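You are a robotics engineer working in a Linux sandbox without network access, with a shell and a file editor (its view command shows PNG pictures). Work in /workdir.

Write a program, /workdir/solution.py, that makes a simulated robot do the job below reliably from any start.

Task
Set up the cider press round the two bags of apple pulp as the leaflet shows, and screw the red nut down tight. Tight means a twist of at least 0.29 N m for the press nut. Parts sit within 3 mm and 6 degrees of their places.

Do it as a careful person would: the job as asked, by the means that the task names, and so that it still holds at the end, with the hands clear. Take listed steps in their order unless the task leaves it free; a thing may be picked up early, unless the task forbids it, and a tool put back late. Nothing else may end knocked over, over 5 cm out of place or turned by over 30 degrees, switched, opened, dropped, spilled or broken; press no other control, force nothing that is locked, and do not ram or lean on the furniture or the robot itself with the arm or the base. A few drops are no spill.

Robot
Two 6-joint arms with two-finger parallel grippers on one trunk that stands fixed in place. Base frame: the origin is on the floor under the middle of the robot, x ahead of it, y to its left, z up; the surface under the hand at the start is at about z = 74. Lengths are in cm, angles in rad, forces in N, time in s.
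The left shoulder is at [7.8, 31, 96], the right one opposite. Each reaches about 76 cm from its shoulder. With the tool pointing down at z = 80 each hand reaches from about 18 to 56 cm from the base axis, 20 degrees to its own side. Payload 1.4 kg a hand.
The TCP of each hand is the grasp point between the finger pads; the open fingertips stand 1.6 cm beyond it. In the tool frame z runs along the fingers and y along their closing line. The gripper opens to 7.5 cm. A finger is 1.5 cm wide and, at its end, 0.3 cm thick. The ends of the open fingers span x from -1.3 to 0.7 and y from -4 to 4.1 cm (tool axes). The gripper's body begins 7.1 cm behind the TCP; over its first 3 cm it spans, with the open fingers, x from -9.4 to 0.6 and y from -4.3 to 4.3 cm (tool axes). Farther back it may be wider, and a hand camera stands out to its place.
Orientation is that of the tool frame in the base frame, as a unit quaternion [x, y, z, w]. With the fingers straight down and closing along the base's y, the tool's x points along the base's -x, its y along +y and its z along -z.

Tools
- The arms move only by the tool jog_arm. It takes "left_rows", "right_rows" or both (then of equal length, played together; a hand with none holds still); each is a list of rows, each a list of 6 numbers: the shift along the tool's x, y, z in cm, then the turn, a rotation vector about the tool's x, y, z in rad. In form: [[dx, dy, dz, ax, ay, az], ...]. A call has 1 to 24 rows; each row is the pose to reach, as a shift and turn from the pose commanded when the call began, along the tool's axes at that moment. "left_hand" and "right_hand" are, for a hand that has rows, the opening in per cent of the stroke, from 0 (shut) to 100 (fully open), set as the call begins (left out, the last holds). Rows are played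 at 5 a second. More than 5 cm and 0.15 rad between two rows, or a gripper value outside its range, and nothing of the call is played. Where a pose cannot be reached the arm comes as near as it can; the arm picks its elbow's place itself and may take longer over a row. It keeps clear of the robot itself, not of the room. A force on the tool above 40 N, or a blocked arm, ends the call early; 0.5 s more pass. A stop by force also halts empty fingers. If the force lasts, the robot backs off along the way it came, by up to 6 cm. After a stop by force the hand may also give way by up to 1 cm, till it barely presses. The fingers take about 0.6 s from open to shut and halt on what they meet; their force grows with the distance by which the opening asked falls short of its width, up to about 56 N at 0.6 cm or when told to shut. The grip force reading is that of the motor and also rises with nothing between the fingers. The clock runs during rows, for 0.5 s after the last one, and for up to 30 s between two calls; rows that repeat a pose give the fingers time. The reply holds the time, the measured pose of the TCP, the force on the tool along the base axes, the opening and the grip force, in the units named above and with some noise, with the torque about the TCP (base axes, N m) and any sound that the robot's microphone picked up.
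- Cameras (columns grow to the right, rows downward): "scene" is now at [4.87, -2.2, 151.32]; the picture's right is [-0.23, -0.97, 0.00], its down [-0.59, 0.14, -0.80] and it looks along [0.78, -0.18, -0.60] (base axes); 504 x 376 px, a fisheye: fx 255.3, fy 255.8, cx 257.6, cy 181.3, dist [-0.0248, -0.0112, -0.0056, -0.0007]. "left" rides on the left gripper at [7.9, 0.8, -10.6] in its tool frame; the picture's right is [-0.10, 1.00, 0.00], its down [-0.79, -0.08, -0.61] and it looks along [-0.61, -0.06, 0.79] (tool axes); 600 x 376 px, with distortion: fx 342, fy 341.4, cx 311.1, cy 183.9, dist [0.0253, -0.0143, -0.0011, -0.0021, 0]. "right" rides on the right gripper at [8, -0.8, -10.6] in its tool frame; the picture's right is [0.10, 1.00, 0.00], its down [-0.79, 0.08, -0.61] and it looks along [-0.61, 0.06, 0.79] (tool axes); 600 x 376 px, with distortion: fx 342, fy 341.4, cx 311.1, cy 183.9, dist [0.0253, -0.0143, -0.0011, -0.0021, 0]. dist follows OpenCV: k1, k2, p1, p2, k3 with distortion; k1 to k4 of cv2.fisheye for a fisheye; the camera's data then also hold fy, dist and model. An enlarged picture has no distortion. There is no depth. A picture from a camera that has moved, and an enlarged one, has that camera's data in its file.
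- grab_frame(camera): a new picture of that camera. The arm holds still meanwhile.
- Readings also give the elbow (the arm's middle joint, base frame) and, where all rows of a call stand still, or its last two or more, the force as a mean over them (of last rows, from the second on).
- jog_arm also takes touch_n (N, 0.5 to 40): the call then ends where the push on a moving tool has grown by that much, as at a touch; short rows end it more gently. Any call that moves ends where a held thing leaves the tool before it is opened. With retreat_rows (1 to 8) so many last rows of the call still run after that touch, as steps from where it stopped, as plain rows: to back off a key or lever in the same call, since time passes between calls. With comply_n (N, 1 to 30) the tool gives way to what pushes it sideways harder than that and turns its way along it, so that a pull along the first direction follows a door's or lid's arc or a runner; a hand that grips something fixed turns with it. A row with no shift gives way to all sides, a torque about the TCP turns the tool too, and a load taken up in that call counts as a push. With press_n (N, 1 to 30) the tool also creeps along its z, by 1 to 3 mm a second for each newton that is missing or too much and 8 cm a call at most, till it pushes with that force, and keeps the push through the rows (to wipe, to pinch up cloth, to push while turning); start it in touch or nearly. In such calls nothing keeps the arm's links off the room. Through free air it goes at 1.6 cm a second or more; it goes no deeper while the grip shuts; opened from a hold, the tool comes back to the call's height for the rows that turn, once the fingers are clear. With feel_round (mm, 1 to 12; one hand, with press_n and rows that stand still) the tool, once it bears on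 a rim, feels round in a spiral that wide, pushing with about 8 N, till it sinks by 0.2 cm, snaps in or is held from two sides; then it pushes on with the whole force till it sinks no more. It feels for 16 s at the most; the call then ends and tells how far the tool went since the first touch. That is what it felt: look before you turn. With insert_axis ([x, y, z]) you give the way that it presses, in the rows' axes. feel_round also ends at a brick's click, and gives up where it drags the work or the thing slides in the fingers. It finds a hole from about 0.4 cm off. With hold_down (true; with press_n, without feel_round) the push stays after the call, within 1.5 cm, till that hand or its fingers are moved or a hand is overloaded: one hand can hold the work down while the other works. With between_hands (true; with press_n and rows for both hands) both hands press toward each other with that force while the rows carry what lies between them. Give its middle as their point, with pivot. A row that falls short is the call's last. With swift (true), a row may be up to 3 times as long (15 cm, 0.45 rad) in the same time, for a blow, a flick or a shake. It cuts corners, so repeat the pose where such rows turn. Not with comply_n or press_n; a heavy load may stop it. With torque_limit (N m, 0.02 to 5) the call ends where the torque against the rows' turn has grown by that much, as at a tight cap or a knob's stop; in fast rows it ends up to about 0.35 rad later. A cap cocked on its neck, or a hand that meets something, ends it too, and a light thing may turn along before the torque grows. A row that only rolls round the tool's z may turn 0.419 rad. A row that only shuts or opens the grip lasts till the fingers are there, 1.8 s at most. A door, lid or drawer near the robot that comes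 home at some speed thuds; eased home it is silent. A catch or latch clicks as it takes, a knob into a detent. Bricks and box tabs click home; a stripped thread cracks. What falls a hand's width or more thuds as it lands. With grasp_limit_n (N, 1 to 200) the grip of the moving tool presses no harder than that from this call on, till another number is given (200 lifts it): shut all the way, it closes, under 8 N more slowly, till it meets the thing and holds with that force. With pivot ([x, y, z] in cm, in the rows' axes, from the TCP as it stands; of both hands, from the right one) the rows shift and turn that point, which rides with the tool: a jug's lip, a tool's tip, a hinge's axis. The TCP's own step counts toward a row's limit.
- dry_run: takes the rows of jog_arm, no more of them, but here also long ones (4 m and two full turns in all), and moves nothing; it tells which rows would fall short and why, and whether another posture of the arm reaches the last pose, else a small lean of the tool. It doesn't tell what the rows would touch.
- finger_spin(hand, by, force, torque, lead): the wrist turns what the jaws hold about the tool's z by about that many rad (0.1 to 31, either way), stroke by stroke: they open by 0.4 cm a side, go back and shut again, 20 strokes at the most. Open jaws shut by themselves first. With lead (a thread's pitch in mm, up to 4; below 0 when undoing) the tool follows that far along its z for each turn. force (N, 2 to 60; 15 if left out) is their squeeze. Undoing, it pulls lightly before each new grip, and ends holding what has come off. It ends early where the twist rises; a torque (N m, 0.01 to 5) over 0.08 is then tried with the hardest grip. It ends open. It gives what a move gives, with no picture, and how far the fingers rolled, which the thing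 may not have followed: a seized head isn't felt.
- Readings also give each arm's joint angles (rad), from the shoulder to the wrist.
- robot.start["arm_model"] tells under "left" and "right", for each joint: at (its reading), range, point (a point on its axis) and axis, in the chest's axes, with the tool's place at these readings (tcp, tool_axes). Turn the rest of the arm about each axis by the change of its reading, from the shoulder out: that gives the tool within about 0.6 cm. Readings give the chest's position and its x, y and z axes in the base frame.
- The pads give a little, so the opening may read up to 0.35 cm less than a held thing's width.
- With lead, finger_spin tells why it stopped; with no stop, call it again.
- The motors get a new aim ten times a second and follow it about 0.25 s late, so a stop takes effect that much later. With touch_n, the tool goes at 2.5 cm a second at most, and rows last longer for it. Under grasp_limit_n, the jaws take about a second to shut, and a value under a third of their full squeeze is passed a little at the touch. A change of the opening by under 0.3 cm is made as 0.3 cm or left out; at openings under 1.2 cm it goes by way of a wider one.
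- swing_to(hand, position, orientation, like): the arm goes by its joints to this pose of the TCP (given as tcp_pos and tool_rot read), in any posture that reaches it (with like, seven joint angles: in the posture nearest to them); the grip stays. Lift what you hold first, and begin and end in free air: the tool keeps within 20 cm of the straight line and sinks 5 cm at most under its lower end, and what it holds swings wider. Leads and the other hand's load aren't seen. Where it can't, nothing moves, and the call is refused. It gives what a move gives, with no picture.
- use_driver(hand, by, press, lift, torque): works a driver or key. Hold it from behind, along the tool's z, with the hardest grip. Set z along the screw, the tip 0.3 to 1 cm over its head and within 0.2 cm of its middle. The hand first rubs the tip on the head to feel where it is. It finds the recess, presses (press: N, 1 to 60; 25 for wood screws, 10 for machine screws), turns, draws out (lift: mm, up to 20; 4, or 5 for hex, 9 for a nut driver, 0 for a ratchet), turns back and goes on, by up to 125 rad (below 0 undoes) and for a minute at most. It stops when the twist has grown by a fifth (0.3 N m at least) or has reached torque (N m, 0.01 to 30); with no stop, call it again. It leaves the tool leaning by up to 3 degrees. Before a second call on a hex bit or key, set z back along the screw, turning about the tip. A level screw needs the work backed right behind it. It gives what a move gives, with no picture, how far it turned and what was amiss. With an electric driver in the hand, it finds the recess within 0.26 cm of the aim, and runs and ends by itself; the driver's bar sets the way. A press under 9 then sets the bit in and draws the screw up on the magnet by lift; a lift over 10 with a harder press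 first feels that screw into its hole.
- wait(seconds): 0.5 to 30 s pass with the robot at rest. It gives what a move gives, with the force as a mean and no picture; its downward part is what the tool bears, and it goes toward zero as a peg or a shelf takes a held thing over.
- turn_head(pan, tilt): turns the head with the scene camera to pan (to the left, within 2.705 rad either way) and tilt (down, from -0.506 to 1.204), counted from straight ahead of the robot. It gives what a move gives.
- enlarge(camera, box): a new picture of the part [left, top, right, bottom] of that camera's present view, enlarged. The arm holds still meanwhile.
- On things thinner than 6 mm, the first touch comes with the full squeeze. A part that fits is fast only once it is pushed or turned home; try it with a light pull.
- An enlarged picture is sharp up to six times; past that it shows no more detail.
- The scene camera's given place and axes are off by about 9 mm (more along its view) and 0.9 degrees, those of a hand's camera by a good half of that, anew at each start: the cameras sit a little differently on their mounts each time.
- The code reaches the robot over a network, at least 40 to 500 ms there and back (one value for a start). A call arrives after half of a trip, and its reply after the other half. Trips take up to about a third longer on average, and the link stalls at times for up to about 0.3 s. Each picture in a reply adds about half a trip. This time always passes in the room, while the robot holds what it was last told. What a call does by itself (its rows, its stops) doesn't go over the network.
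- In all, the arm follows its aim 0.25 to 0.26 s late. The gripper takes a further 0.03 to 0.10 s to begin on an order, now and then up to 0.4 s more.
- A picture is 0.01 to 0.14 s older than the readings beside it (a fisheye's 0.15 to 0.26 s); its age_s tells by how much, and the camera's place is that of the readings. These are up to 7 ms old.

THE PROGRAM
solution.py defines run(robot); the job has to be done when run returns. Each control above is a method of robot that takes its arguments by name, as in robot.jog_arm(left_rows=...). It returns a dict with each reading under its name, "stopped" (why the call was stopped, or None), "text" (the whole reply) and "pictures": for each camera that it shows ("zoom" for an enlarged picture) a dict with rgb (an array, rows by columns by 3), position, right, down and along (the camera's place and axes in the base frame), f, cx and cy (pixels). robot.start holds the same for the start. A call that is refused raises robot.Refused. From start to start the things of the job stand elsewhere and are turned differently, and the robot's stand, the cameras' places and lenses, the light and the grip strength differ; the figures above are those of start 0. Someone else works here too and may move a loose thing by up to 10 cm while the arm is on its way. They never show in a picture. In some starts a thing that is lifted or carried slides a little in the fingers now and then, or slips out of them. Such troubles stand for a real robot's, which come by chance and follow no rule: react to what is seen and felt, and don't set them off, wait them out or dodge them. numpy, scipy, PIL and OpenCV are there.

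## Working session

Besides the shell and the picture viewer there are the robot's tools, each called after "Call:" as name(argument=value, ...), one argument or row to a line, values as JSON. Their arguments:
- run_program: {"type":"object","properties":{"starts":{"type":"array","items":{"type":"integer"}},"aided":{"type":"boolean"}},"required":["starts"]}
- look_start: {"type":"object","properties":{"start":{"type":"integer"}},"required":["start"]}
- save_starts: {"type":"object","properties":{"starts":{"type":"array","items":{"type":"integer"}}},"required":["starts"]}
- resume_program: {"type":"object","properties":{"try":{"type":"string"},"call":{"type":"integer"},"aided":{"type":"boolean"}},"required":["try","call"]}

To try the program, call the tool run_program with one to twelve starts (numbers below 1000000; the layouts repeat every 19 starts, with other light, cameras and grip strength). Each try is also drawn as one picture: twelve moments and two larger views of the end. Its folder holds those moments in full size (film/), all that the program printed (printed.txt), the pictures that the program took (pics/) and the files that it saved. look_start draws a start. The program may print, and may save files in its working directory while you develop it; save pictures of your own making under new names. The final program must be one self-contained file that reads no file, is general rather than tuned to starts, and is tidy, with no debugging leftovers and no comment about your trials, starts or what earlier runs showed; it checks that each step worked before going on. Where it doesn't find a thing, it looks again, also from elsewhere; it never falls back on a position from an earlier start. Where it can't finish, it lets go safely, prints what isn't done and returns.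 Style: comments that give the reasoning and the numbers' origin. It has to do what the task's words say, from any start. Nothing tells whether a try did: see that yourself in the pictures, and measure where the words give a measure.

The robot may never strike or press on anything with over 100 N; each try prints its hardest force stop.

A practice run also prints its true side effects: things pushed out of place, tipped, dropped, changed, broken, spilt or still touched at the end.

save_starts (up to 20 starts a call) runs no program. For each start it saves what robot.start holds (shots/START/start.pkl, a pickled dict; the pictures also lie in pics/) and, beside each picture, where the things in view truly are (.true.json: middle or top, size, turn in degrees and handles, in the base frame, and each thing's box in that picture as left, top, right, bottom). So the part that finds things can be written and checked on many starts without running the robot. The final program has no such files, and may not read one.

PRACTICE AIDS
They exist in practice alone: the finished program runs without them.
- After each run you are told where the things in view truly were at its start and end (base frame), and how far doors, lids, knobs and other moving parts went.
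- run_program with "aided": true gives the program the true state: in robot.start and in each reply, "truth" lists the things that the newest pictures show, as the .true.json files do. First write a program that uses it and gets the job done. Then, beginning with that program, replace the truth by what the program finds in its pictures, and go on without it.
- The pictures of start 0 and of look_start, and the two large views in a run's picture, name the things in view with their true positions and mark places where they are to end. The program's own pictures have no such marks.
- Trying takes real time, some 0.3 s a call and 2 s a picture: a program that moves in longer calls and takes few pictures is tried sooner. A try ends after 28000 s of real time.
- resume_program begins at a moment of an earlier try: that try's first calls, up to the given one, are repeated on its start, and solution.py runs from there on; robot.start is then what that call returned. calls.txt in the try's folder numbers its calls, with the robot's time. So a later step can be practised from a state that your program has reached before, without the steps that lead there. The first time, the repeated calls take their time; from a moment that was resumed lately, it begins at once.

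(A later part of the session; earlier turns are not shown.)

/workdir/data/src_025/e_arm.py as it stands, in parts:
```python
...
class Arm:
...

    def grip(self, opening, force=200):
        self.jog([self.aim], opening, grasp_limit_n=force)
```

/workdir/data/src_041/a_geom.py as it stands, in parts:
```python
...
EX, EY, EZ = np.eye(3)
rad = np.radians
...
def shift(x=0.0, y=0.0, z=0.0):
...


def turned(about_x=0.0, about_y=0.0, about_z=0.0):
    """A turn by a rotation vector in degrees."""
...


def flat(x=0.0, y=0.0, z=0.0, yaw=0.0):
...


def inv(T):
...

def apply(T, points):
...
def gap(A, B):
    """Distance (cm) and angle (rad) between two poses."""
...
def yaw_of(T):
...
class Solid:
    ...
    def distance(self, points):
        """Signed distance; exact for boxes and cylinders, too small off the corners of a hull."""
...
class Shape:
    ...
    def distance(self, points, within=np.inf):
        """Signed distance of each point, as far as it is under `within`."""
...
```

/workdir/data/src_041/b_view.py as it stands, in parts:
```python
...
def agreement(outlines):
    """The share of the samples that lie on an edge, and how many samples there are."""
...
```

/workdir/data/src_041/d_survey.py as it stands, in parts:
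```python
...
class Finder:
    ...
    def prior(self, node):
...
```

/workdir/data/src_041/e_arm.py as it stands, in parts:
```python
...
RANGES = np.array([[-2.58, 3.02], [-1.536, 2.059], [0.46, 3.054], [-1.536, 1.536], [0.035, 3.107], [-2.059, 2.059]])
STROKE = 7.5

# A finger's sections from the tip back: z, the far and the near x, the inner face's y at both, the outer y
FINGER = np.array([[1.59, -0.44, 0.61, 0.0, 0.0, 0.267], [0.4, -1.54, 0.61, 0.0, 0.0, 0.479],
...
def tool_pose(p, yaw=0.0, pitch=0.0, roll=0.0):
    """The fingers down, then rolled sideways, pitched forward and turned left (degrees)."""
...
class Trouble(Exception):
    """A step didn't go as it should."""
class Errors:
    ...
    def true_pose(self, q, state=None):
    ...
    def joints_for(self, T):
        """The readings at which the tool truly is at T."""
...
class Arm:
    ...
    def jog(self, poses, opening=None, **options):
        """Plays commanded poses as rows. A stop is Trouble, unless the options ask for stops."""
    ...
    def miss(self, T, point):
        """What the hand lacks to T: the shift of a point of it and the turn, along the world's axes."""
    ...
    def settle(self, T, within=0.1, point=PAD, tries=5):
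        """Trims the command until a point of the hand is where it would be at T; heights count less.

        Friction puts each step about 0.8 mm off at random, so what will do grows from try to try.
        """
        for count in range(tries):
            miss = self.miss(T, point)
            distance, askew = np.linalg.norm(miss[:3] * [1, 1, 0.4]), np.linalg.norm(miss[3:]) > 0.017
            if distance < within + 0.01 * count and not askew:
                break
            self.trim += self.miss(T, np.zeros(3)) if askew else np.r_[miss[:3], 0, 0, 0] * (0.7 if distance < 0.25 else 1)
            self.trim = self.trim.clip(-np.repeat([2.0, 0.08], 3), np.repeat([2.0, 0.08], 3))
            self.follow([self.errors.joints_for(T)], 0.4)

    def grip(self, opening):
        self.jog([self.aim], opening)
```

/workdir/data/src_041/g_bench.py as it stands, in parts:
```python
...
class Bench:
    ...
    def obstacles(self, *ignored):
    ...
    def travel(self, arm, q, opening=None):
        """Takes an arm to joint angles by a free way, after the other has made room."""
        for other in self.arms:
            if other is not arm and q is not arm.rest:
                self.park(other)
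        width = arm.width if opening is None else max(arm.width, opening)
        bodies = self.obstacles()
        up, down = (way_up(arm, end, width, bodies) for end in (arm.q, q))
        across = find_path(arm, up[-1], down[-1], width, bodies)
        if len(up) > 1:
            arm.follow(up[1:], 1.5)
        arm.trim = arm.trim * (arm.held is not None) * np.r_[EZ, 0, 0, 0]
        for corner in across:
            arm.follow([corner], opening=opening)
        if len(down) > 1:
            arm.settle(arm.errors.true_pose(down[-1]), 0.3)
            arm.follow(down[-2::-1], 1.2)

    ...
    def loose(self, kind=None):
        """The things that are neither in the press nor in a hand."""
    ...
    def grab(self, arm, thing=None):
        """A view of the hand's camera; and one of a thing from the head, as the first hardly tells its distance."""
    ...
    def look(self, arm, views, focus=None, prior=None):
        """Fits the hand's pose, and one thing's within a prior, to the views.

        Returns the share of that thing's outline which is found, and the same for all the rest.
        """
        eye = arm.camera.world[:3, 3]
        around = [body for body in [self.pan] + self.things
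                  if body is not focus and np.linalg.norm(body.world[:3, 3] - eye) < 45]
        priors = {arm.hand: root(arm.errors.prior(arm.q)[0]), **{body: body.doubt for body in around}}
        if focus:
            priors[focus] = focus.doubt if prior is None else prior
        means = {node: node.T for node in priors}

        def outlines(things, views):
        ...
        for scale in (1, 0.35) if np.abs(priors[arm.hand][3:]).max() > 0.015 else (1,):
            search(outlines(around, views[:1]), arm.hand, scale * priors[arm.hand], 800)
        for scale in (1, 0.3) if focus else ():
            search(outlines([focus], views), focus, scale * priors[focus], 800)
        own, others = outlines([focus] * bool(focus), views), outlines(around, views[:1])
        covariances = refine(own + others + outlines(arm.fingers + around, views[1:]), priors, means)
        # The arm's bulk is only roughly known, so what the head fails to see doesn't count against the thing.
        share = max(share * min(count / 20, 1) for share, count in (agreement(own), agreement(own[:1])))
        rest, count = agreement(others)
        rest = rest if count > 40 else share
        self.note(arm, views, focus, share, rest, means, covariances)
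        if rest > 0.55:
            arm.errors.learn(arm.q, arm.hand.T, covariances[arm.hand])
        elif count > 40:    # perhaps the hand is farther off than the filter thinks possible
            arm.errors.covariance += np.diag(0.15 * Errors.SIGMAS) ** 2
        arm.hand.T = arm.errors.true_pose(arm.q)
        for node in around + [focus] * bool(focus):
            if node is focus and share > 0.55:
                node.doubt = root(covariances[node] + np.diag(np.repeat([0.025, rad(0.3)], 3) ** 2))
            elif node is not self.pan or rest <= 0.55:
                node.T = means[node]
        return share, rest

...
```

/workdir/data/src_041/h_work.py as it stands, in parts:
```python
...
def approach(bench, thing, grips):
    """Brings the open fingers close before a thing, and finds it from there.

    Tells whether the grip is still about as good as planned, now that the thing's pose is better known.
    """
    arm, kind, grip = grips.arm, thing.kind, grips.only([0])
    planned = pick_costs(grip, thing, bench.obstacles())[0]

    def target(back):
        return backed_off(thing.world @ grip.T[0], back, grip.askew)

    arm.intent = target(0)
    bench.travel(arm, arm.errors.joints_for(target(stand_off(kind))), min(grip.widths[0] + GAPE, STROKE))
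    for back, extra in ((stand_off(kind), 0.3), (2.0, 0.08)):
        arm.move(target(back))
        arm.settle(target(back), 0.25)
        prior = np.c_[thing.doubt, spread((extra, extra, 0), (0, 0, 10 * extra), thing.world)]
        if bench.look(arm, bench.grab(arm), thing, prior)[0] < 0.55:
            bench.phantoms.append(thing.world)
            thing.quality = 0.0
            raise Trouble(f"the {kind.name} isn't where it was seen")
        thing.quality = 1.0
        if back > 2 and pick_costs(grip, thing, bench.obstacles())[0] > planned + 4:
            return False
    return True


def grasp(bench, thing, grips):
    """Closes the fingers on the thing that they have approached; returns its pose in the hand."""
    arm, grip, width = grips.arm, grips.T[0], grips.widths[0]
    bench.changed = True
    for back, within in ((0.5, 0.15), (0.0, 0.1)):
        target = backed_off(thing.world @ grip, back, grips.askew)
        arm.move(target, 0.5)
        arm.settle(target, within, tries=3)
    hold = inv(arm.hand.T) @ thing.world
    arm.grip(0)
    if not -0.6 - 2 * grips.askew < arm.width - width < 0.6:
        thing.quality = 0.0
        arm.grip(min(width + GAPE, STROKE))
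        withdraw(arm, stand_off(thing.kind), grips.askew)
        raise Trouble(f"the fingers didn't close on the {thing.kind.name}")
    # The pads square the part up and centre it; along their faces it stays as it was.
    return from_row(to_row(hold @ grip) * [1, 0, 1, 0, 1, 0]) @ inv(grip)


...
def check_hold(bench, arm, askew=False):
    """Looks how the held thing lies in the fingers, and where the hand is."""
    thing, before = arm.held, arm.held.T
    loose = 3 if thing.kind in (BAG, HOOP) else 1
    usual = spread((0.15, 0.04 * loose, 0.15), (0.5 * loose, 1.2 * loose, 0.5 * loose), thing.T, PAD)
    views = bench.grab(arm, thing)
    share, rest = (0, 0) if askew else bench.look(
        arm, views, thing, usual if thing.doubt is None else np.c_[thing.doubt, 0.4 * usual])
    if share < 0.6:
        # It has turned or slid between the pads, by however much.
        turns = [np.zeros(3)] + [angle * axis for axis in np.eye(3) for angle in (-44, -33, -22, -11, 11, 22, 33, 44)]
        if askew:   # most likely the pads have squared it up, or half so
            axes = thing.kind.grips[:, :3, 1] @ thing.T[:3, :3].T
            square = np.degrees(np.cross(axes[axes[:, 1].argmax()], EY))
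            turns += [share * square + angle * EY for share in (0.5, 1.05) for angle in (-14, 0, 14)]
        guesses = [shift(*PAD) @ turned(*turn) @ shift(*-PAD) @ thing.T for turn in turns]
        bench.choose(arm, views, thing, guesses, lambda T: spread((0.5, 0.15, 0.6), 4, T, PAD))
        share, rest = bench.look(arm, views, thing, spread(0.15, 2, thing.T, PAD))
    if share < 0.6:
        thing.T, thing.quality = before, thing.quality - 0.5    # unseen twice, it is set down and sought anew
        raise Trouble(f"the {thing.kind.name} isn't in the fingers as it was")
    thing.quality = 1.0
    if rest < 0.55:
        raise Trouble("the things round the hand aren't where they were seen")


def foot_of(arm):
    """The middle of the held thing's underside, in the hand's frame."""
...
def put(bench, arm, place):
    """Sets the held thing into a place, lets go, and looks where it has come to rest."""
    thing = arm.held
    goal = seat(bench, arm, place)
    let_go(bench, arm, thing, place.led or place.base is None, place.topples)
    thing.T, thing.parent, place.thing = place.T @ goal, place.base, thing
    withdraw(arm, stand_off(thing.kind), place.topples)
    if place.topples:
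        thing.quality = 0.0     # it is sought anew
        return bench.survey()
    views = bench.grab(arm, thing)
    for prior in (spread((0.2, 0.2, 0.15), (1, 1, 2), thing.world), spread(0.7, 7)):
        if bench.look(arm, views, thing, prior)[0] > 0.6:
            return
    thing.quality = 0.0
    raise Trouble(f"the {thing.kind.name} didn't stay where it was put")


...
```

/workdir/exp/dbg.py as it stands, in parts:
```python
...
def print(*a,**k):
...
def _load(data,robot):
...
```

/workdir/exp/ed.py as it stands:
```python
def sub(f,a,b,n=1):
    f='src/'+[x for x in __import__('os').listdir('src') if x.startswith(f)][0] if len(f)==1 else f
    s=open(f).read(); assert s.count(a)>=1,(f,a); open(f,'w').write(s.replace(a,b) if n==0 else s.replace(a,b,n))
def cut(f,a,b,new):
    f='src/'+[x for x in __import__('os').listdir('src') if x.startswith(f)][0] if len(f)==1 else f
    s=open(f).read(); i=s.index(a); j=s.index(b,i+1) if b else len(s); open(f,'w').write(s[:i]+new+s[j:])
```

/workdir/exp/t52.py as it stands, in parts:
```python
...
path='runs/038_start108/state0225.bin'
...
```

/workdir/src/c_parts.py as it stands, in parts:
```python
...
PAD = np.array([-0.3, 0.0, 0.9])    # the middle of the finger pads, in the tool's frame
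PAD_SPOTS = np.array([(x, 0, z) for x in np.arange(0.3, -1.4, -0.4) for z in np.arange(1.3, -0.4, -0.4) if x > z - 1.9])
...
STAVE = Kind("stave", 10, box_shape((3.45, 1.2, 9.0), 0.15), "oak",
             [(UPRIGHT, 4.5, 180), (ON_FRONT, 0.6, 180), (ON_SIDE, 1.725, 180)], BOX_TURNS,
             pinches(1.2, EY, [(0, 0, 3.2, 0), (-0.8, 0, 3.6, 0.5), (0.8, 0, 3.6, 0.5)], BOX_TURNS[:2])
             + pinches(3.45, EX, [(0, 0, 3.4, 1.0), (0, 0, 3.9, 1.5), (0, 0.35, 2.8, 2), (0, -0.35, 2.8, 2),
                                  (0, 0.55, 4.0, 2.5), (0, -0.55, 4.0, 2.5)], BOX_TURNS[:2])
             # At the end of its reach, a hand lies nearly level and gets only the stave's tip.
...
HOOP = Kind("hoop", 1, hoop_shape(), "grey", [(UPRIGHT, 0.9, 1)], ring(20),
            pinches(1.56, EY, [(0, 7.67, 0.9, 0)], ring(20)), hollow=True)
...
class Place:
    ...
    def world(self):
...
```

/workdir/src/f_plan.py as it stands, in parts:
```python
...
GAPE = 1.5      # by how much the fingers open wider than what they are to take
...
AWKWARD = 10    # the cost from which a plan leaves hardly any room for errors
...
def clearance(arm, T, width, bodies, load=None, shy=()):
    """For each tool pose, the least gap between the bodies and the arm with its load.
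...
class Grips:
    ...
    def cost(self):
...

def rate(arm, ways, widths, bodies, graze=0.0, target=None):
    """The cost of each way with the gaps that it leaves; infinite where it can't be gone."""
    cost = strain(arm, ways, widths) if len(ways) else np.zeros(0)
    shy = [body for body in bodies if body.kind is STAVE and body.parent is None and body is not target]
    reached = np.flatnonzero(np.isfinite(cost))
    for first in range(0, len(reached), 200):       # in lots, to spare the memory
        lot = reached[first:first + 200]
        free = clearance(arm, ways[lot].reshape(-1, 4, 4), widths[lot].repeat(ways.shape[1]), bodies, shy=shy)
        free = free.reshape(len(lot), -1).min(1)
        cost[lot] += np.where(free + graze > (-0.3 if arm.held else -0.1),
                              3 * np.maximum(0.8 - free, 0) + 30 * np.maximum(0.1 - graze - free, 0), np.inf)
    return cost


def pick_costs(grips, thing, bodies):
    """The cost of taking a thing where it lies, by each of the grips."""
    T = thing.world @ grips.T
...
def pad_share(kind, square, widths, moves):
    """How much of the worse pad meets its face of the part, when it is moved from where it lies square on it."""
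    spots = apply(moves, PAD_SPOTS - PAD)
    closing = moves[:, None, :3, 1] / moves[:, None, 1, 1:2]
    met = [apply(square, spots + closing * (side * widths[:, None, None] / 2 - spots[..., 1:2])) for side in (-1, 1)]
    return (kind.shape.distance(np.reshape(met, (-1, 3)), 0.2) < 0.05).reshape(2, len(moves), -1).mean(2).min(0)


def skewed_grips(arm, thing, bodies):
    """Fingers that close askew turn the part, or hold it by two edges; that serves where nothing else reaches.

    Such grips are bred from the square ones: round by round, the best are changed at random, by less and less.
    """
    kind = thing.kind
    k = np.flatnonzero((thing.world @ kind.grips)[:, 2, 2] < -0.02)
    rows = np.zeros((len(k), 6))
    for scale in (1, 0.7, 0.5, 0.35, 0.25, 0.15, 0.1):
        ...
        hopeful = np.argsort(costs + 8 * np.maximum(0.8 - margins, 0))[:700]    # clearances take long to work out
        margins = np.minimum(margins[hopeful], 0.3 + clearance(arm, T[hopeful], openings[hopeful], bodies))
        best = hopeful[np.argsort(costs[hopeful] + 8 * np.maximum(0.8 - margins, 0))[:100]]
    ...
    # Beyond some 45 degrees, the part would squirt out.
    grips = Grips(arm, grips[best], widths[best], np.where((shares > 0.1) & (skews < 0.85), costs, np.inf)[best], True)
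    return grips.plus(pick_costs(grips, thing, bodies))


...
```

```bash
cd /workdir; sed -n 135,288p src/d_survey.py
```

```text
                for one, other, X in ((a, b, T), (b, a, inv(T)))
                for scale in ((1,) if other.kind.hollow else (1, 0.8, 0.3)))


def settle(view, node, others, prior):
    """Fits a part to a view, with the others in the way; returns its outline."""
    mean = node.T
    search([Outline(view, node, others + [node])], node, prior, tries=300)
    outline = Outline(view, node, others + [node])
    refine([outline], {node: prior}, {node: mean}, (2.0, 1.5, 1.0))
    return outline


def best_turn(view, node, others, prior, turns):
    """A narrow part looks much alike over a range of turns: tries these (degrees), and keeps the closest fit."""
    fits, start = [], node.T
    for turn in rad(turns):
        node.T = pose(rot(turn) @ start[:3, :3], start[:3, 3])
        outline = settle(view, node, others, prior)
        if len(outline.index):
            offset, weight = outline.match(1.0)
            fits.append((((weight > 0) / (1 + (offset / 0.7) ** 2) - 0.45).sum(), node.T))
    node.T = max(fits, key=lambda fit: fit[0])[1] if fits else start
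    return Outline(view, node, others + [node])


def level_under(view, node, others):
    """The level of a tray or of the table, by the colour of the ground round a part's foot; in doubt, between them."""
    points, eye = apply(node.T, node.kind.points), view.camera.world[:3, 3]
    foot = points[points[:, 2] < points[:, 2].min() + 0.4]
    ground = foot + 0.7 * unit((foot - node.T[:3, 3]) * [1, 1, 0])
    ground = ground[view.first_hit(ground - eye, others + [node])[0] > 0.995]
    wood = view.colours["wood"][view.pixel(view.project(ground))]
    return np.interp(wood.sum() / (len(wood) + 1), (0.15, 0.6), (TRAY, TABLE))


def land(view, node, level, supports=()):
    """Slides a part along its line of sight, to the nearest pose in which the level or one of the supports bears it."""
    sight = unit(node.T[:3, 3] - view.camera.world[:3, 3])
    points = apply(node.T, node.kind.points)
    slides = (points[:, 2].min() - level) / max(-sight[2], 0.2) - np.arange(0, 22 if supports else 0.1, 0.2)
    points = (points + slides[:, None, None] * sight).reshape(-1, 3)
    free = np.ones(len(slides), bool)
    for body in supports:
        if np.linalg.norm(np.cross(body.world[:3, 3] - node.T[:3, 3], sight)) < body.shape.reach + node.shape.reach:
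            free &= body.shape.distance(apply(inv(body.world), points), 0.1).reshape(len(slides), -1).min(1) > -0.2
    slide = min(slides[free & ~np.r_[False, free[:-1]]], key=abs, default=0.0)
    node.T = shift(*slide * sight) @ node.T


class Finder:
    """Looks in a view for the parts that aren't among the known bodies, of which the pan is the first.

    phantoms: poses at which a hand has looked for a part in vain.
    fallen: whether lying and leaning parts count too, and those that have come to lie on the press.
    """

    def __init__(self, view, known, phantoms, area, fallen=False):
        self.view, self.known, self.phantoms, self.fallen = view, list(known), phantoms, fallen
        self.claimed = np.zeros(view.size[::-1], np.uint8)
        for body in known:
            claim(Outline(view, body, known), self.claimed)
        self.turns = 13 * (np.indices((3, 3, 3)).reshape(3, -1).T - 1) if fallen \
            else np.outer([0, -12, 12, -25, 25, -40, 40], EZ)
        self.trials, unclaimed = [], view.without(self.claimed)
        for kind in filter(self.missing, KINDS):
            groups = [(kind.all_round([rest]), 24 + 3 * self.missing(kind), 0.22)
                      for rest in kind.rests[:None if fallen else 1]]
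            if fallen:      # the leanings are tried coarsely, so the right one may be far down the list
                groups.append((kind.all_round(kind.leanings, 12), 250, 0.3))
            for attitudes, most, play in groups:
                guesses = scan(unclaimed, kind, attitudes, area, TRAY, most, play)
                if fallen:
                    guesses += scan(unclaimed, kind, attitudes, known[0].T[:2, 3] + [[-9.5], [9.5]], TABLE + 9, 12, play)
                for T in guesses:
                    self.try_out(Node(T, kind=kind))

    def try_out(self, node):
        view, known = self.view, self.known
        if self.fallen:
            land(view, node, level_under(view, node, known), known)
        self.judge(settle(view, node, known, self.prior(node)))
        if (self.fallen or node.kind is STAVE) and 0.25 < node.quality < 0.7:
            self.judge(best_turn(view, node, known, self.prior(node), self.turns))
        if self.fallen:
            land(view, node, level_under(view, node, known), known)
        if node.quality > 0.2 and all(overlap(node, body) < 0.3 for body in known):
            self.trials.append(node)

    def missing(self, kind):
        return kind.count - sum(body.kind is kind for body in self.known)

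    def judge(self, outline):
        node = outline.body
        node.quality = quality(outline, self.claimed)
        for T in self.phantoms:
            distance, angle = gap(node.T @ node.kind.alike, T)
            node.quality *= 0.8 if distance[0] < 1.5 and angle.min() < rad(10) else 1

    def prior(self, node):
        lean = 7 if self.fallen else 0
        return spread((0.3, 0.3, 0), (lean, lean, 6), node.T)

    @staticmethod
    def rivals(best, trials):
        """The best few distinct poses among the trials that are of one and the same part."""
        poses = []
        for node in sorted(trials, key=lambda node: -node.quality):
            if node.kind is best.kind and gap(node.T, best.T)[0] < best.shape.reach and len(poses) < 10:
                gaps = [gap(node.T @ node.kind.alike, T) for T in poses]
                if all(distance[0] > 1 or angle.min() > rad(12) for distance, angle in gaps):
                    poses.append(node.T)
        return poses

    def accept(self, least, plausible=lambda node: True):
        """Takes the trials that are good enough, the best first."""
        view, found = self.view, []
        trials = list(filter(plausible, self.trials))
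        while trials and max(node.quality for node in trials) > least:
            best = max(trials, key=lambda node: node.quality)
            best.rivals = (view.frozen(), self.rivals(best, trials)) if self.fallen else None
            found.append(best)
            self.known.append(best)
            claim(Outline(view, best, self.known), self.claimed)
            trials = [node for node in trials if self.missing(node.kind) and overlap(node, best) < 0.3]
            for node in trials:     # those near it are judged anew, as it may hide some of them
                if gap(node.T, best.T)[0] < 12:
                    outline = Outline(view, node, self.known + [node])
                    refine([outline], {node: self.prior(node)}, windows=(1.5, 1.0))
                    self.judge(outline)
        self.trials = trials
        for node in found:
            others = [body for body in self.known if body is not node]
            if self.fallen or node.kind is STAVE:
                best_turn(view, node, others, self.prior(node), self.turns)
            land(view, node, level_under(view, node, others), others * self.fallen)
            # One view tells the distance only by what the part stands on; a fallen one may lie on a rim or a holder.
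            sight = node.T[:3, :3].T @ unit(node.T[:3, 3] - view.camera.world[:3, 3])
            lean, depth = (5, 0.8) if self.fallen else (0.3, 0.2)
            node.doubt = np.c_[spread((0.15, 0.15, 0.05), (lean, lean, 4), node.T), depth * np.r_[sight, 0, 0, 0]]
        return found


def face_pan(view, pan, others):
    """The ten slots look alike, so only the tab and the spout tell which way the pan faces."""
    start, counts = pan.T, []
    for T in ring(36):
        pan.T = start @ T
        outline = Outline(view, pan, list(others) + [pan])
        counts.append((outline.found() & (np.abs(PAN.shape.edges[outline.index, 1]) > 11.4)).sum())
    counts[0] += 3      # a draw leaves it as it was
    pan.T = start @ ring(36)[np.argmax(counts)]
```

```bash
cd /workdir; export OMP_NUM_THREADS=1 OPENBLAS_NUM_THREADS=1; python3 - <<'E'
import sys; sys.path.insert(0,'exp')
from ed import *
# hidden is not absent
sub('g','''        Returns the share of that thing's outline which is found, and the same for all the rest.
''','''        Returns the share of that thing's outline which is found, and the same for all the rest.
        What is hidden is neither found nor missed: its share is NaN, which is neither high nor low.
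''')
sub('g','''        rest, count = agreement(others)
''','''        if focus and share < 0.6 and len(own[0].index) < 15:
            share = np.nan
        rest, count = agreement(others)
''')
sub('g','''            elif node is not self.pan or rest <= 0.55:
''','''            elif not (node is self.pan and rest > 0.55):
''')
sub('h','''        if bench.look(arm, views, thing, prior)[0] > 0.6:
            return
''','''        if not bench.look(arm, views, thing, prior)[0] < 0.6:
            return
''')
sub('h','''    if rest < 0.55:
        raise Trouble("the things round the hand aren't where they were seen")
''','''    if rest < 0.55:
        raise Trouble("the things round the hand aren't where they were seen")
    if gap(before, thing.T)[1] > rad(12) and not askew:     # the planned way would no longer be free
        raise Trouble(f"the {thing.kind.name} has turned in the fingers")
''')
# blind grips
sub('f','''def rate(arm, ways''','''def blinded(arm, T, bodies):
    """For each tool pose, whether a stave or the hoop stands between the hand's camera and the pads."""
    line = apply(T, np.linspace(arm.camera.T[:3, 3], PAD, 15)[:-2]).reshape(-1, 3)
    gaps = [body.shape.distance(apply(inv(body.world), line), 0.5) for body in bodies if body.kind in (STAVE, HOOP)]
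    return np.reshape(gaps, (-1, len(T), 13)).min((0, 2), initial=0.5) < 0.2


def rate(arm, ways''')
sub('f','''np.inf)
    return cost


def pick_costs''','''np.inf)
        cost[lot] += 0.4 * AWKWARD * blinded(arm, ways[lot, 0], [body for body in bodies if body is not target])
    return cost


def pick_costs''')
# sag
sub('g','''        arm.trim = arm.trim * (arm.held is not None) * np.r_[EZ, 0, 0, 0]
        for corner in across:
''','''        # A bag makes the soft arm sag by up to 3 cm; on the way, the command is kept higher by as much.
        sag = (arm.trim + arm.miss(arm.errors.true_pose(up[-1]), PAD))[2].clip(0, 3) if arm.held else 0.0
        arm.trim = sag * np.r_[EZ, 0, 0, 0]
        for corner in np.r_[up[-1:], across] if sag > 0.8 else across:
''')
sub('e','''self.trim.clip(-np.repeat([2.0, 0.08], 3), np.repeat([2.0, 0.08], 3))''','''self.trim.clip(-MOST_TRIM, MOST_TRIM)''')
sub('e','''STROKE = 7.5
''','''STROKE = 7.5
MOST_TRIM = np.array([2.0, 2.0, 3.0, 0.08, 0.08, 0.08])     # beyond the sag under a bag, something is in the way
''')
# gentle skewed grips
sub('e','''    def grip(self, opening):
        self.jog([self.aim], opening)''','''    def grip(self, opening, force=200):
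        self.jog([self.aim], opening, grasp_limit_n=force)''')
sub('h','''    arm.grip(0)
''','''    arm.grip(0, 18 if grips.askew else 200)     # squeezed hard by two edges, a part would squirt out
''')
sub('h','''        if bench.look(arm, bench.grab(arm), thing, prior)[0] < 0.55:
''','''        if arm.hand.T[2, 2] > -0.45:    # a level hand sees no top, and so judges turns worse than the head did
            prior[3:] *= 0.1
        if bench.look(arm, bench.grab(arm), thing, prior)[0] < 0.55:
''')
E
cat > exp/t61.py <<'E'
exec(open('exp/st.py').read())
np.set_printoptions(precision=2,suppress=True,linewidth=190)
job=_load(open('runs/041_start127/state0826.bin','rb').read(),None); b=job.bench
t=b.loose(STAVE)[0]; B=b.obstacles(); arm=b.arms[0]
for k in range(4):
    g=skewed_grips(arm,t,B)
    if len(g.T):
        T=t.world@g.T[0]; w=g.widths[0]
        print(' cost %.1f w %.2f'%(g.cost,w),'tips',*apply(g.T[0],np.array([[0,w/2,1.59],[0,-w/2,1.59]])),'y',g.T[0][:3,1],'z',g.T[0][:3,2],'q3 %.2f'%arm.errors.joints_for(T)[2],'clear',clearance(arm,T[None],w+GAPE,B))
    else: print('none')
if len(sys.argv)>1:
  h=np.degrees(yaw_of(t.T))-90; h=(h+90)%180-90
  for roll in (20,28,35,42):
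    for zt in (3.3,3.6,3.9):
      for pitch in (9,11,13,15):
        row=[]
        for over in (0.6,0.9,1.2):
            f=flat(yaw=rad(h))[:3,0]
            T=tool_pose(t.T[:3,3]+f*(over-0.6)+zt*EZ,h,90-pitch,0)@turned(0,0,roll)@shift(0,0,-1.59)
            q=arm.errors.joints_for(T); row.append('%5.2f'%q[2])
        c=clearance(arm,T[None],5.0,b.obstacles(t))[0]
        if -0.4<c<0.9: print(roll,zt,pitch,*row,'clear %.2f'%c)
E
python3 exp/t61.py 1
```

```text
 cost 9.8 w 4.06 tips [ 1.98 -0.14  4.3 ] [-1.65  0.2   2.51] y [ 0.89 -0.08  0.44] z [ 0.04 -0.96 -0.26] q3 0.52 clear [0.37]
 cost 9.8 w 3.98 tips [ 1.96 -0.17  4.33] [-1.64  0.11  2.66] y [ 0.9  -0.07  0.42] z [ 0.04 -0.96 -0.26] q3 0.51 clear [0.32]
 cost 9.9 w 4.14 tips [ 1.99 -0.14  4.19] [-1.66  0.26  2.29] y [ 0.88 -0.1   0.46] z [ 0.04 -0.96 -0.27] q3 0.51 clear [0.36]
 cost 9.9 w 4.18 tips [ 2.02 -0.16  4.4 ] [-1.65  0.13  2.42] y [ 0.88 -0.07  0.47] z [ 0.06 -0.97 -0.25] q3 0.55 clear [0.34]
20 3.3 15  0.48  0.36  0.24 clear -0.31
20 3.6 15  0.49  0.37  0.24 clear -0.01
20 3.9 13  0.57  0.49  0.38 clear -0.24
20 3.9 15  0.49  0.38  0.24 clear 0.29
28 3.3 13  0.59  0.52  0.43 clear -0.23
28 3.3 15  0.53  0.43  0.24 clear 0.29
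28 3.6 13  0.60  0.53  0.44 clear 0.07
28 3.6 15  0.53  0.44  0.24 clear 0.59
28 3.9 11  0.65  0.59  0.52 clear -0.15
28 3.9 13  0.60  0.53  0.45 clear 0.37
28 3.9 15  0.54  0.45  0.24 clear 0.89
35 3.3 11  0.66  0.60  0.53 clear -0.10
35 3.3 13  0.62  0.55  0.47 clear 0.41
35 3.6 9  0.70  0.64  0.58 clear -0.31
35 3.6 11  0.67  0.61  0.54 clear 0.20
35 3.6 13  0.62  0.56  0.48 clear 0.71
35 3.9 9  0.70  0.65  0.59 clear -0.01
35 3.9 11  0.67  0.62  0.55 clear 0.50
42 3.3 9  0.70  0.65  0.59 clear 0.14
42 3.3 11  0.68  0.62  0.56 clear 0.65
42 3.6 9  0.71  0.66  0.60 clear 0.44
42 3.9 9  0.72  0.67  0.61 clear 0.74
```

```bash
cd /workdir; export OMP_NUM_THREADS=1 OPENBLAS_NUM_THREADS=1; grep -n "PAD_SPOTS" src/*.py; python3 - <<'E'
import sys; sys.path.insert(0,'exp')
from ed import *
sub('f','''    return (kind.shape.distance(np.reshape(met, (-1, 3)), 0.2) < 0.05).reshape(2, len(moves), -1).mean(2).min(0)
''','''    touching = (kind.shape.distance(np.reshape(met, (-1, 3)), 0.2) < 0.05).reshape(2, len(moves), -1)
    # The very tips count little: they alone would only flick a rounded edge away.
    return np.average(touching, 2, np.where(PAD_SPOTS[:, 2] > 1, 0.3, 1)).min(0)
''')
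sub('f','''0.3 + clearance(arm, T[hopeful]''','''0.5 + clearance(arm, T[hopeful]''')
sub('f','''(shares > 0.1) & (skews''','''(shares > 0.04) & (skews''')
E
python3 exp/t61.py; cat exp/t52.py | head -40
```

```text
src/c_parts.py:81:PAD_SPOTS = np.array([(x, 0, z) for x in np.arange(0.3, -1.4, -0.4) for z in np.arange(1.3, -0.4, -0.4) if x > z - 1.9])
src/f_plan.py:140:    spots = apply(moves, PAD_SPOTS - PAD)
 cost 10.6 w 4.60 tips [ 2.09 -0.53  4.22] [-1.68 -0.1   1.63] y [ 0.82 -0.09  0.56] z [ 0.05 -0.97 -0.24] q3 0.51 clear [0.26]
 cost 10.6 w 4.57 tips [ 2.07 -0.54  4.18] [-1.69 -0.04  1.65] y [ 0.83 -0.11  0.55] z [ 0.03 -0.97 -0.24] q3 0.51 clear [0.25]
 cost 10.6 w 4.53 tips [ 2.06 -0.57  4.37] [-1.7  -0.08  1.89] y [ 0.83 -0.11  0.55] z [ 0.02 -0.97 -0.23] q3 0.53 clear [0.2]
 cost 10.5 w 4.62 tips [ 2.09 -0.6   4.4 ] [-1.69 -0.13  1.78] y [ 0.82 -0.1   0.57] z [ 0.04 -0.97 -0.23] q3 0.52 clear [0.28]
exec(open('exp/fall.py').read().split("if __name__")[0])
path='runs/038_start108/state0225.bin'
job=_load(open(path,'rb').read(),None); b=job.bench; folder=os.path.dirname(path)
P=stitch([pic(folder+'/pics/%03d_zoom.png'%k) for k in range(271,279)],(-0.81,-0.41),(0.81,0.43)); b.view=View(P,b.eye); b.panorama=lambda:b.view
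def show(place,things):
    t=time.process_time(); cost,thing,grips,goal=plan(b,place,things)
    print('cost %.1f'%cost,grips.arm.name,grips.askew,len(grips.T) and (grips.widths[0],(thing.world@grips.T[0])[:3,2]),goal and (goal.world[:3,3],goal.world[2,:3],goal.topples,goal is place),'%.0fs'%(time.process_time()-t),flush=True)
    return cost,thing,grips,goal
place=[p for p in job.steps[0] if not p.filled()][0]; bag=b.loose(BAG)[0]
print([all_grips(a,BAG).plus(pick_costs(all_grips(a,BAG),bag,b.obstacles())).cost for a in b.arms])
show(place,[bag])
for xy,yaw,tilt in [((58,-1),0,90),((58,-1),70,90),((40,0),20,-90),((58,-1),120,-90),((50,24),30,90),((62,-15),0,90)]:
    bag.T=flat(*xy,74+2.4,rad(yaw))@turned(tilt,0,0); print(xy,yaw,tilt,end=' '); show(place,[bag])
b.things.remove(bag)
for kind,step,rests in ((BLOCK,5,BLOCK.rests[1:]),(CROSS,6,CROSS.rests[1:]),(STAVE,1,STAVE.rests[1:])):
  for rest,_ in rests:
    for xy,yaw in [((58,-1),0),((40,0),70),((62,-15),130)]:
        n=Node(flat(*xy,74,rad(yaw))@rest,kind=kind); b.things.append(n); print(kind.name,rest[2],xy,yaw,end=' '); show(job.steps[step][0],[n]); b.things.remove(n)
```

```bash
cd /workdir && ls && ls runs | tail -20 && wc -l src/*.py && cat build.py && cat exp/dbg.py
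```

```text
build.py
data
dev.py
exp
mont.py
pics
runs
shots
solution.py
src
start0
tab.py
035_start113
035_start76
035_start96
036_start113
036_start76
037_start22
037_start76
038_start108
039_start108
040_start108
041_start119
041_start122
041_start123
041_start126
041_start127
041_start128
041_start130
041_start131
042_start127
043_start127
   308 src/a_geom.py
   312 src/b_view.py
   259 src/c_parts.py
   409 src/d_survey.py
   312 src/e_arm.py
   358 src/f_plan.py
   300 src/g_bench.py
   332 src/h_work.py
   158 src/i_job.py
  2748 total
import glob,sys,base64
s=''.join(open(f).read() for f in sorted(glob.glob('src/*.py')))
for f in sys.argv[1:]:
    s+='\n\n'+(open(f).read() if f.endswith('.py') else '_STATE=%r; _CALL=%d\n'%(base64.b64encode(open(f,'rb').read()),int(f[-8:-4])))
open('solution.py','w').write(s); compile(s,'solution.py','exec'); print(len(s.splitlines()),'lines')
import pickle, time, io, base64, zlib, traceback
np.set_printoptions(precision=2,suppress=True,linewidth=190)
_count=[0]; _calls=[0]; _log=open('log.txt','w'); _print=print
def print(*a,**k):
    _print(*a,**k,file=_log,flush=True)
    if a and isinstance(a[0],str) and a[0][:1].isupper(): _print(*a,**k)
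_said=set(); _true={}; _job=[None]; _tl=open('truth.txt','w')
def _truth(things):
    import json; _tl.write(json.dumps([_calls[0],things])+'\n'); _tl.flush()
    pan=[t for t in things if t['name']=='press pan']
    if not pan or not _job[0]: return
    P=inv(flat(*pan[0]['centre'][:2],74,rad(pan[0]['yaw'])))
    for i,step in enumerate(_job[0].steps):
        for j,p in enumerate(step):
            for t in things:
                if p.thing and p.kind.name.split()[-1] in t['name'] or (p.thing and p.kind is CROSS and 'pan' not in t['name'] and t['size'][0]>10):
                    d=(inv(p.T)@P@np.r_[t['centre'],1])[:3]-[0,0,0.9*(p.kind is BOARD)]
                    if np.linalg.norm(d[:2])<1.5 and abs(d[2])<1.2: _true[i,j,p.kind.name]=(d,t['tilt'],(t['yaw']-pan[0]['yaw']-np.degrees(yaw_of(p.T))+90)%180-90)
class _Robot:
    def __init__(s,r): s.r=r; s.start=r.start; s.Refused=r.Refused
    def __getattr__(s,n):
        f=getattr(s.r,n)
        def g(**k):
            _calls[0]+=1; r=f(**k)
            odd=[l for l in r['text'].splitlines() if not l.startswith(('left_','right_','chest','clock','head')) and 'joints allow' not in l]
            key=''.join(c for c in ' '.join(odd) if c.isalpha())
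            if r.get('stopped') or 'out of reach' in r['text'] or key not in _said: print('  !! call',_calls[0],n,str(odd)[:300]); _said.add(key)
            if r.get('truth'): _truth(r['truth'])
            return r
        return g
def _draw(view,outlines,s=1.5):
    im=cv2.resize(view.rgb,None,fx=s,fy=s,interpolation=cv2.INTER_CUBIC)
    for o in outlines:
        if not len(o.index): continue
        for uv,n,f in zip(o.uv,o.normals,o.found()):
            p=(uv+0.5)*s-0.5; t=np.array([n[1],-n[0]])*1.2
            cv2.line(im,tuple(np.int32((p-t)*16)),tuple(np.int32((p+t)*16)),(0,255,0) if f else (0,0,255),1,cv2.LINE_AA,4)
    return im
def _note(self,arm,views,focus,share,rest,means,cov):
    _count[0]+=1; bodies=[self.pan]+self.things+arm.parts
    cv2.imwrite('L%03d.jpg'%_count[0],np.hstack([_draw(view,[Outline(view,b,bodies+arm.bulk()*(view.camera is self.eye)) for b in bodies],564/view.size[1]) for view in views])[...,::-1],[1,85])
    k=[1,1,1,57.3,57.3,57.3]
    print('  L%d c%d t%.0f'%(_count[0],_calls[0],arm.reply['clock']),arm.name[0],'%.2f %.2f'%(share,rest),'hand',to_row(inv(means[arm.hand])@arm.hand.T)*k,*((focus.kind.name,to_row(inv(means[focus])@focus.T)*k,np.sqrt(np.diag(cov[focus]))[:3]) if focus else ()))
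Bench.note=_note
_survey=Bench.survey
def _s(self):
    t=time.process_time()
    try: _survey(self)
    finally:
        _count[0]+=1; b=[self.pan]+self.things
        if self.view: cv2.imwrite('L%03d.jpg'%_count[0],_draw(self.view,[Outline(self.view,x,b) for x in b],1)[...,::-1],[1,85])
        print('  L%d c%d survey %d things %.0fs'%(_count[0],_calls[0],len(self.things),time.process_time()-t),'pan',self.pan.T[:2,3],'%.1f'%np.degrees(yaw_of(self.pan.T)),'weak',[(x.kind.name,x.world[:3,3].round(),round(x.quality,2)) for x in self.things if x.quality<SURE])
Bench.survey=_s
_choose=Bench.choose
def _c(self,arm,views,thing,guesses,prior):
    was=thing.world; _choose(self,arm,views,thing,guesses,prior)
    print('   choose',thing.kind.name,len(guesses),was[:3,3],'tilt %.0f ->'%np.degrees(tilt_of(was)),thing.world[:3,3],'tilt %.0f'%np.degrees(tilt_of(thing.world)))
Bench.choose=_c
def _wrap(name,show):
    f=globals()[name]
    def g(*a,**k):
        r=f(*a,**k); show(r,*a); return r
    globals()[name]=g
_wrap('lower',lambda r,arm,target,end,entry,w=():print('   lower -> %.2f (end %.2f entry %.2f)'%(r,end,entry),arm.miss(target,foot_of(arm))*[1,1,1,57,57,57],arm.force))
_wrap('grasp',lambda r,bench,thing,g:print('   gripped %.2f of %.2f'%(g.arm.width,g.widths[0]),'lean %.0f'%(180-np.degrees(tilt_of(g.arm.hand.T))),to_row(r@g.T[0])*[1,1,1,57,57,57]))
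_wrap('put',lambda r,bench,arm,place:print('   rests',min((to_row(inv(place.world)@place.thing.world@t)*[1,1,1,57,57,57] for t in place.turns),key=lambda v:np.abs(v[3:]).sum())))
def _names():
    d={id(v):k for k,v in globals().items() if isinstance(v,(type,Kind,Shape,Node))}
    d.update({id(v.shape):k+'.shape' for k,v in globals().items() if isinstance(v,Kind)})
    d.update({id(v):'FINGER_SHAPES[%d]'%k for k,v in FINGER_SHAPES.items()}); return d
def _dump(job):
    names=_names()
    class P(pickle.Pickler):
        def persistent_id(s,o): return 'robot' if isinstance(o,_Robot) else 'None' if isinstance(o,View) else names.get(id(o))
    f=io.BytesIO(); R=[a.reply for a in job.bench.arms]
    for a in job.bench.arms: a.reply={k:v for k,v in a.reply.items() if k!='pictures'}
    P(f).dump(job); open('state%04d.bin'%_calls[0],'wb').write(zlib.compress(f.getvalue()))
def _load(data,robot):
    class U(pickle.Unpickler):
        def persistent_load(s,n): return robot if n=='robot' else eval(n,globals())
    job=U(io.BytesIO(zlib.decompress(data))).load(); job.bench.changed=True; return job
_recover=Job.recover
def _r(self):
    if not any(a.held for a in self.bench.arms) or 1: _dump(self); print('== recover',_calls[0])
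    return _recover(self)
Job.recover=_r
_persist=Job.persist
def _p(self,action,*a):
    _job[0]=self
    if not(a and (type(a[0]) is list or a[0].thing)):
        _dump(self); print('== state',_calls[0],action.__name__,a and a[0].kind.name,'real %.0f cpu %.0f'%(time.time()-_t0,time.process_time()))
    return _persist(self,action,*a)
Job.persist=_p; _t0=time.time(); _run=run; _STATE=None; _Job=Job
def run(robot):
    global Job
    robot=_Robot(robot)
    if _STATE:
        job=_load(base64.b64decode(_STATE),robot); _calls[0]=_CALL; _Job.__new__=lambda c,*a:job if a else object.__new__(c); _Job.__init__=lambda s,r:None
        robot.start=dict(robot.start,pictures=robot.grab_frame(camera='scene')['pictures']); _job[0]=job
        for step in job.steps[1:3]:
            for p in step: p.widest=2.0
        if globals().get('_RECOVER'): job.recover()
    try: _run(robot)
    except Exception: print('Crash',traceback.format_exc())
    if _true:
        try:
            robot.grab_frame(camera='scene'); b=_job[0].bench; b.survey()
        except Exception as e: print('Late',e)
        for k,v in _true.items(): print('true',k,*v)
        print('Off:',' '.join('%s%.2f'%(k[2][:2],np.linalg.norm(v[0][:2]))+('/%d,%d'%(v[1],v[2]) if (v[1]>3 or abs(v[2])>3 and k[2] not in 'hoop washer nut') else '') for k,v in _true.items() if k[2]!='stave' or np.linalg.norm(v[0])>0.2))
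    print('End calls',_calls[0],'real %.0f cpu %.0f'%(time.time()-_t0,time.process_time()))
```

```bash
cd /workdir && ls runs/041_start127 | head -50; diff -r data/src_041 src | head -200
```

```text
L001.jpg
L002.jpg
L003.jpg
L004.jpg
L005.jpg
L006.jpg
L007.jpg
L008.jpg
L009.jpg
L010.jpg
L011.jpg
L012.jpg
L013.jpg
L014.jpg
L015.jpg
L016.jpg
L017.jpg
L018.jpg
L019.jpg
L020.jpg
L021.jpg
L022.jpg
L023.jpg
L024.jpg
L025.jpg
L026.jpg
L027.jpg
L028.jpg
L029.jpg
L030.jpg
L031.jpg
L032.jpg
L033.jpg
L034.jpg
L035.jpg
L036.jpg
L037.jpg
L038.jpg
L039.jpg
L040.jpg
L041.jpg
L042.jpg
L043.jpg
L044.jpg
L045.jpg
L046.jpg
L047.jpg
L048.jpg
L049.jpg
L050.jpg
diff -r data/src_041/e_arm.py src/e_arm.py
14a15
> MOST_TRIM = np.array([2.0, 2.0, 3.0, 0.08, 0.08, 0.08])     # beyond the sag under a bag, something is in the way
307c308
<             self.trim = self.trim.clip(-np.repeat([2.0, 0.08], 3), np.repeat([2.0, 0.08], 3))
---
>             self.trim = self.trim.clip(-MOST_TRIM, MOST_TRIM)
310,311c311,312
<     def grip(self, opening):
<         self.jog([self.aim], opening)
---
>     def grip(self, opening, force=200):
>         self.jog([self.aim], opening, grasp_limit_n=force)
diff -r data/src_041/f_plan.py src/f_plan.py
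103a104,110
> def blinded(arm, T, bodies):
>     """For each tool pose, whether a stave or the hoop stands between the hand's camera and the pads."""
>     line = apply(T, np.linspace(arm.camera.T[:3, 3], PAD, 15)[:-2]).reshape(-1, 3)
>     gaps = [body.shape.distance(apply(inv(body.world), line), 0.5) for body in bodies if body.kind in (STAVE, HOOP)]
>     return np.reshape(gaps, (-1, len(T), 13)).min((0, 2), initial=0.5) < 0.2
> 
> 
114a122
>         cost[lot] += 0.4 * AWKWARD * blinded(arm, ways[lot, 0], [body for body in bodies if body is not target])
135c143,145
<     return (kind.shape.distance(np.reshape(met, (-1, 3)), 0.2) < 0.05).reshape(2, len(moves), -1).mean(2).min(0)
---
>     touching = (kind.shape.distance(np.reshape(met, (-1, 3)), 0.2) < 0.05).reshape(2, len(moves), -1)
>     # The very tips count little: they alone would only flick a rounded edge away.
>     return np.average(touching, 2, np.where(PAD_SPOTS[:, 2] > 1, 0.3, 1)).min(0)
157c167
<         margins = np.minimum(margins[hopeful], 0.3 + clearance(arm, T[hopeful], openings[hopeful], bodies))
---
>         margins = np.minimum(margins[hopeful], 0.5 + clearance(arm, T[hopeful], openings[hopeful], bodies))
161c171
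<     grips = Grips(arm, grips[best], widths[best], np.where((shares > 0.1) & (skews < 0.85), costs, np.inf)[best], True)
---
>     grips = Grips(arm, grips[best], widths[best], np.where((shares > 0.04) & (skews < 0.85), costs, np.inf)[best], True)
diff -r data/src_041/g_bench.py src/g_bench.py
33,34c33,36
<         arm.trim = arm.trim * (arm.held is not None) * np.r_[EZ, 0, 0, 0]
<         for corner in across:
---
>         # A bag makes the soft arm sag by up to 3 cm; on the way, the command is kept higher by as much.
>         sag = (arm.trim + arm.miss(arm.errors.true_pose(up[-1]), PAD))[2].clip(0, 3) if arm.held else 0.0
>         arm.trim = sag * np.r_[EZ, 0, 0, 0]
>         for corner in np.r_[up[-1:], across] if sag > 0.8 else across:
203a206
>         What is hidden is neither found nor missed: its share is NaN, which is neither high nor low.
223a227,228
>         if focus and share < 0.6 and len(own[0].index) < 15:
>             share = np.nan
235c240
<             elif node is not self.pan or rest <= 0.55:
---
>             elif not (node is self.pan and rest > 0.55):
diff -r data/src_041/h_work.py src/h_work.py
26a27,28
>         if arm.hand.T[2, 2] > -0.45:    # a level hand sees no top, and so judges turns worse than the head did
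>             prior[3:] *= 0.1
46c48
<     arm.grip(0)
---
>     arm.grip(0, 18 if grips.askew else 200)     # squeezed hard by two edges, a part would squirt out
98a101,102
>     if gap(before, thing.T)[1] > rad(12) and not askew:     # the planned way would no longer be free
>         raise Trouble(f"the {thing.kind.name} has turned in the fingers")
233c237
<         if bench.look(arm, views, thing, prior)[0] > 0.6:
---
>         if not bench.look(arm, views, thing, prior)[0] < 0.6:
```

```bash
cd /workdir && export OMP_NUM_THREADS=1 OPENBLAS_NUM_THREADS=1 && ls runs/041_start127/*.bin && python3 build.py exp/dbg.py runs/041_start127/state0826.bin
```

```text
runs/041_start127/state0000.bin
runs/041_start127/state0037.bin
runs/041_start127/state0135.bin
runs/041_start127/state0400.bin
runs/041_start127/state0445.bin
runs/041_start127/state0494.bin
runs/041_start127/state0541.bin
runs/041_start127/state0581.bin
runs/041_start127/state0625.bin
runs/041_start127/state0675.bin
runs/041_start127/state0719.bin
runs/041_start127/state0777.bin
runs/041_start127/state0826.bin
runs/041_start127/state0842.bin
runs/041_start127/state0868.bin
runs/041_start127/state0879.bin
runs/041_start127/state0887.bin
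2864 lines
```

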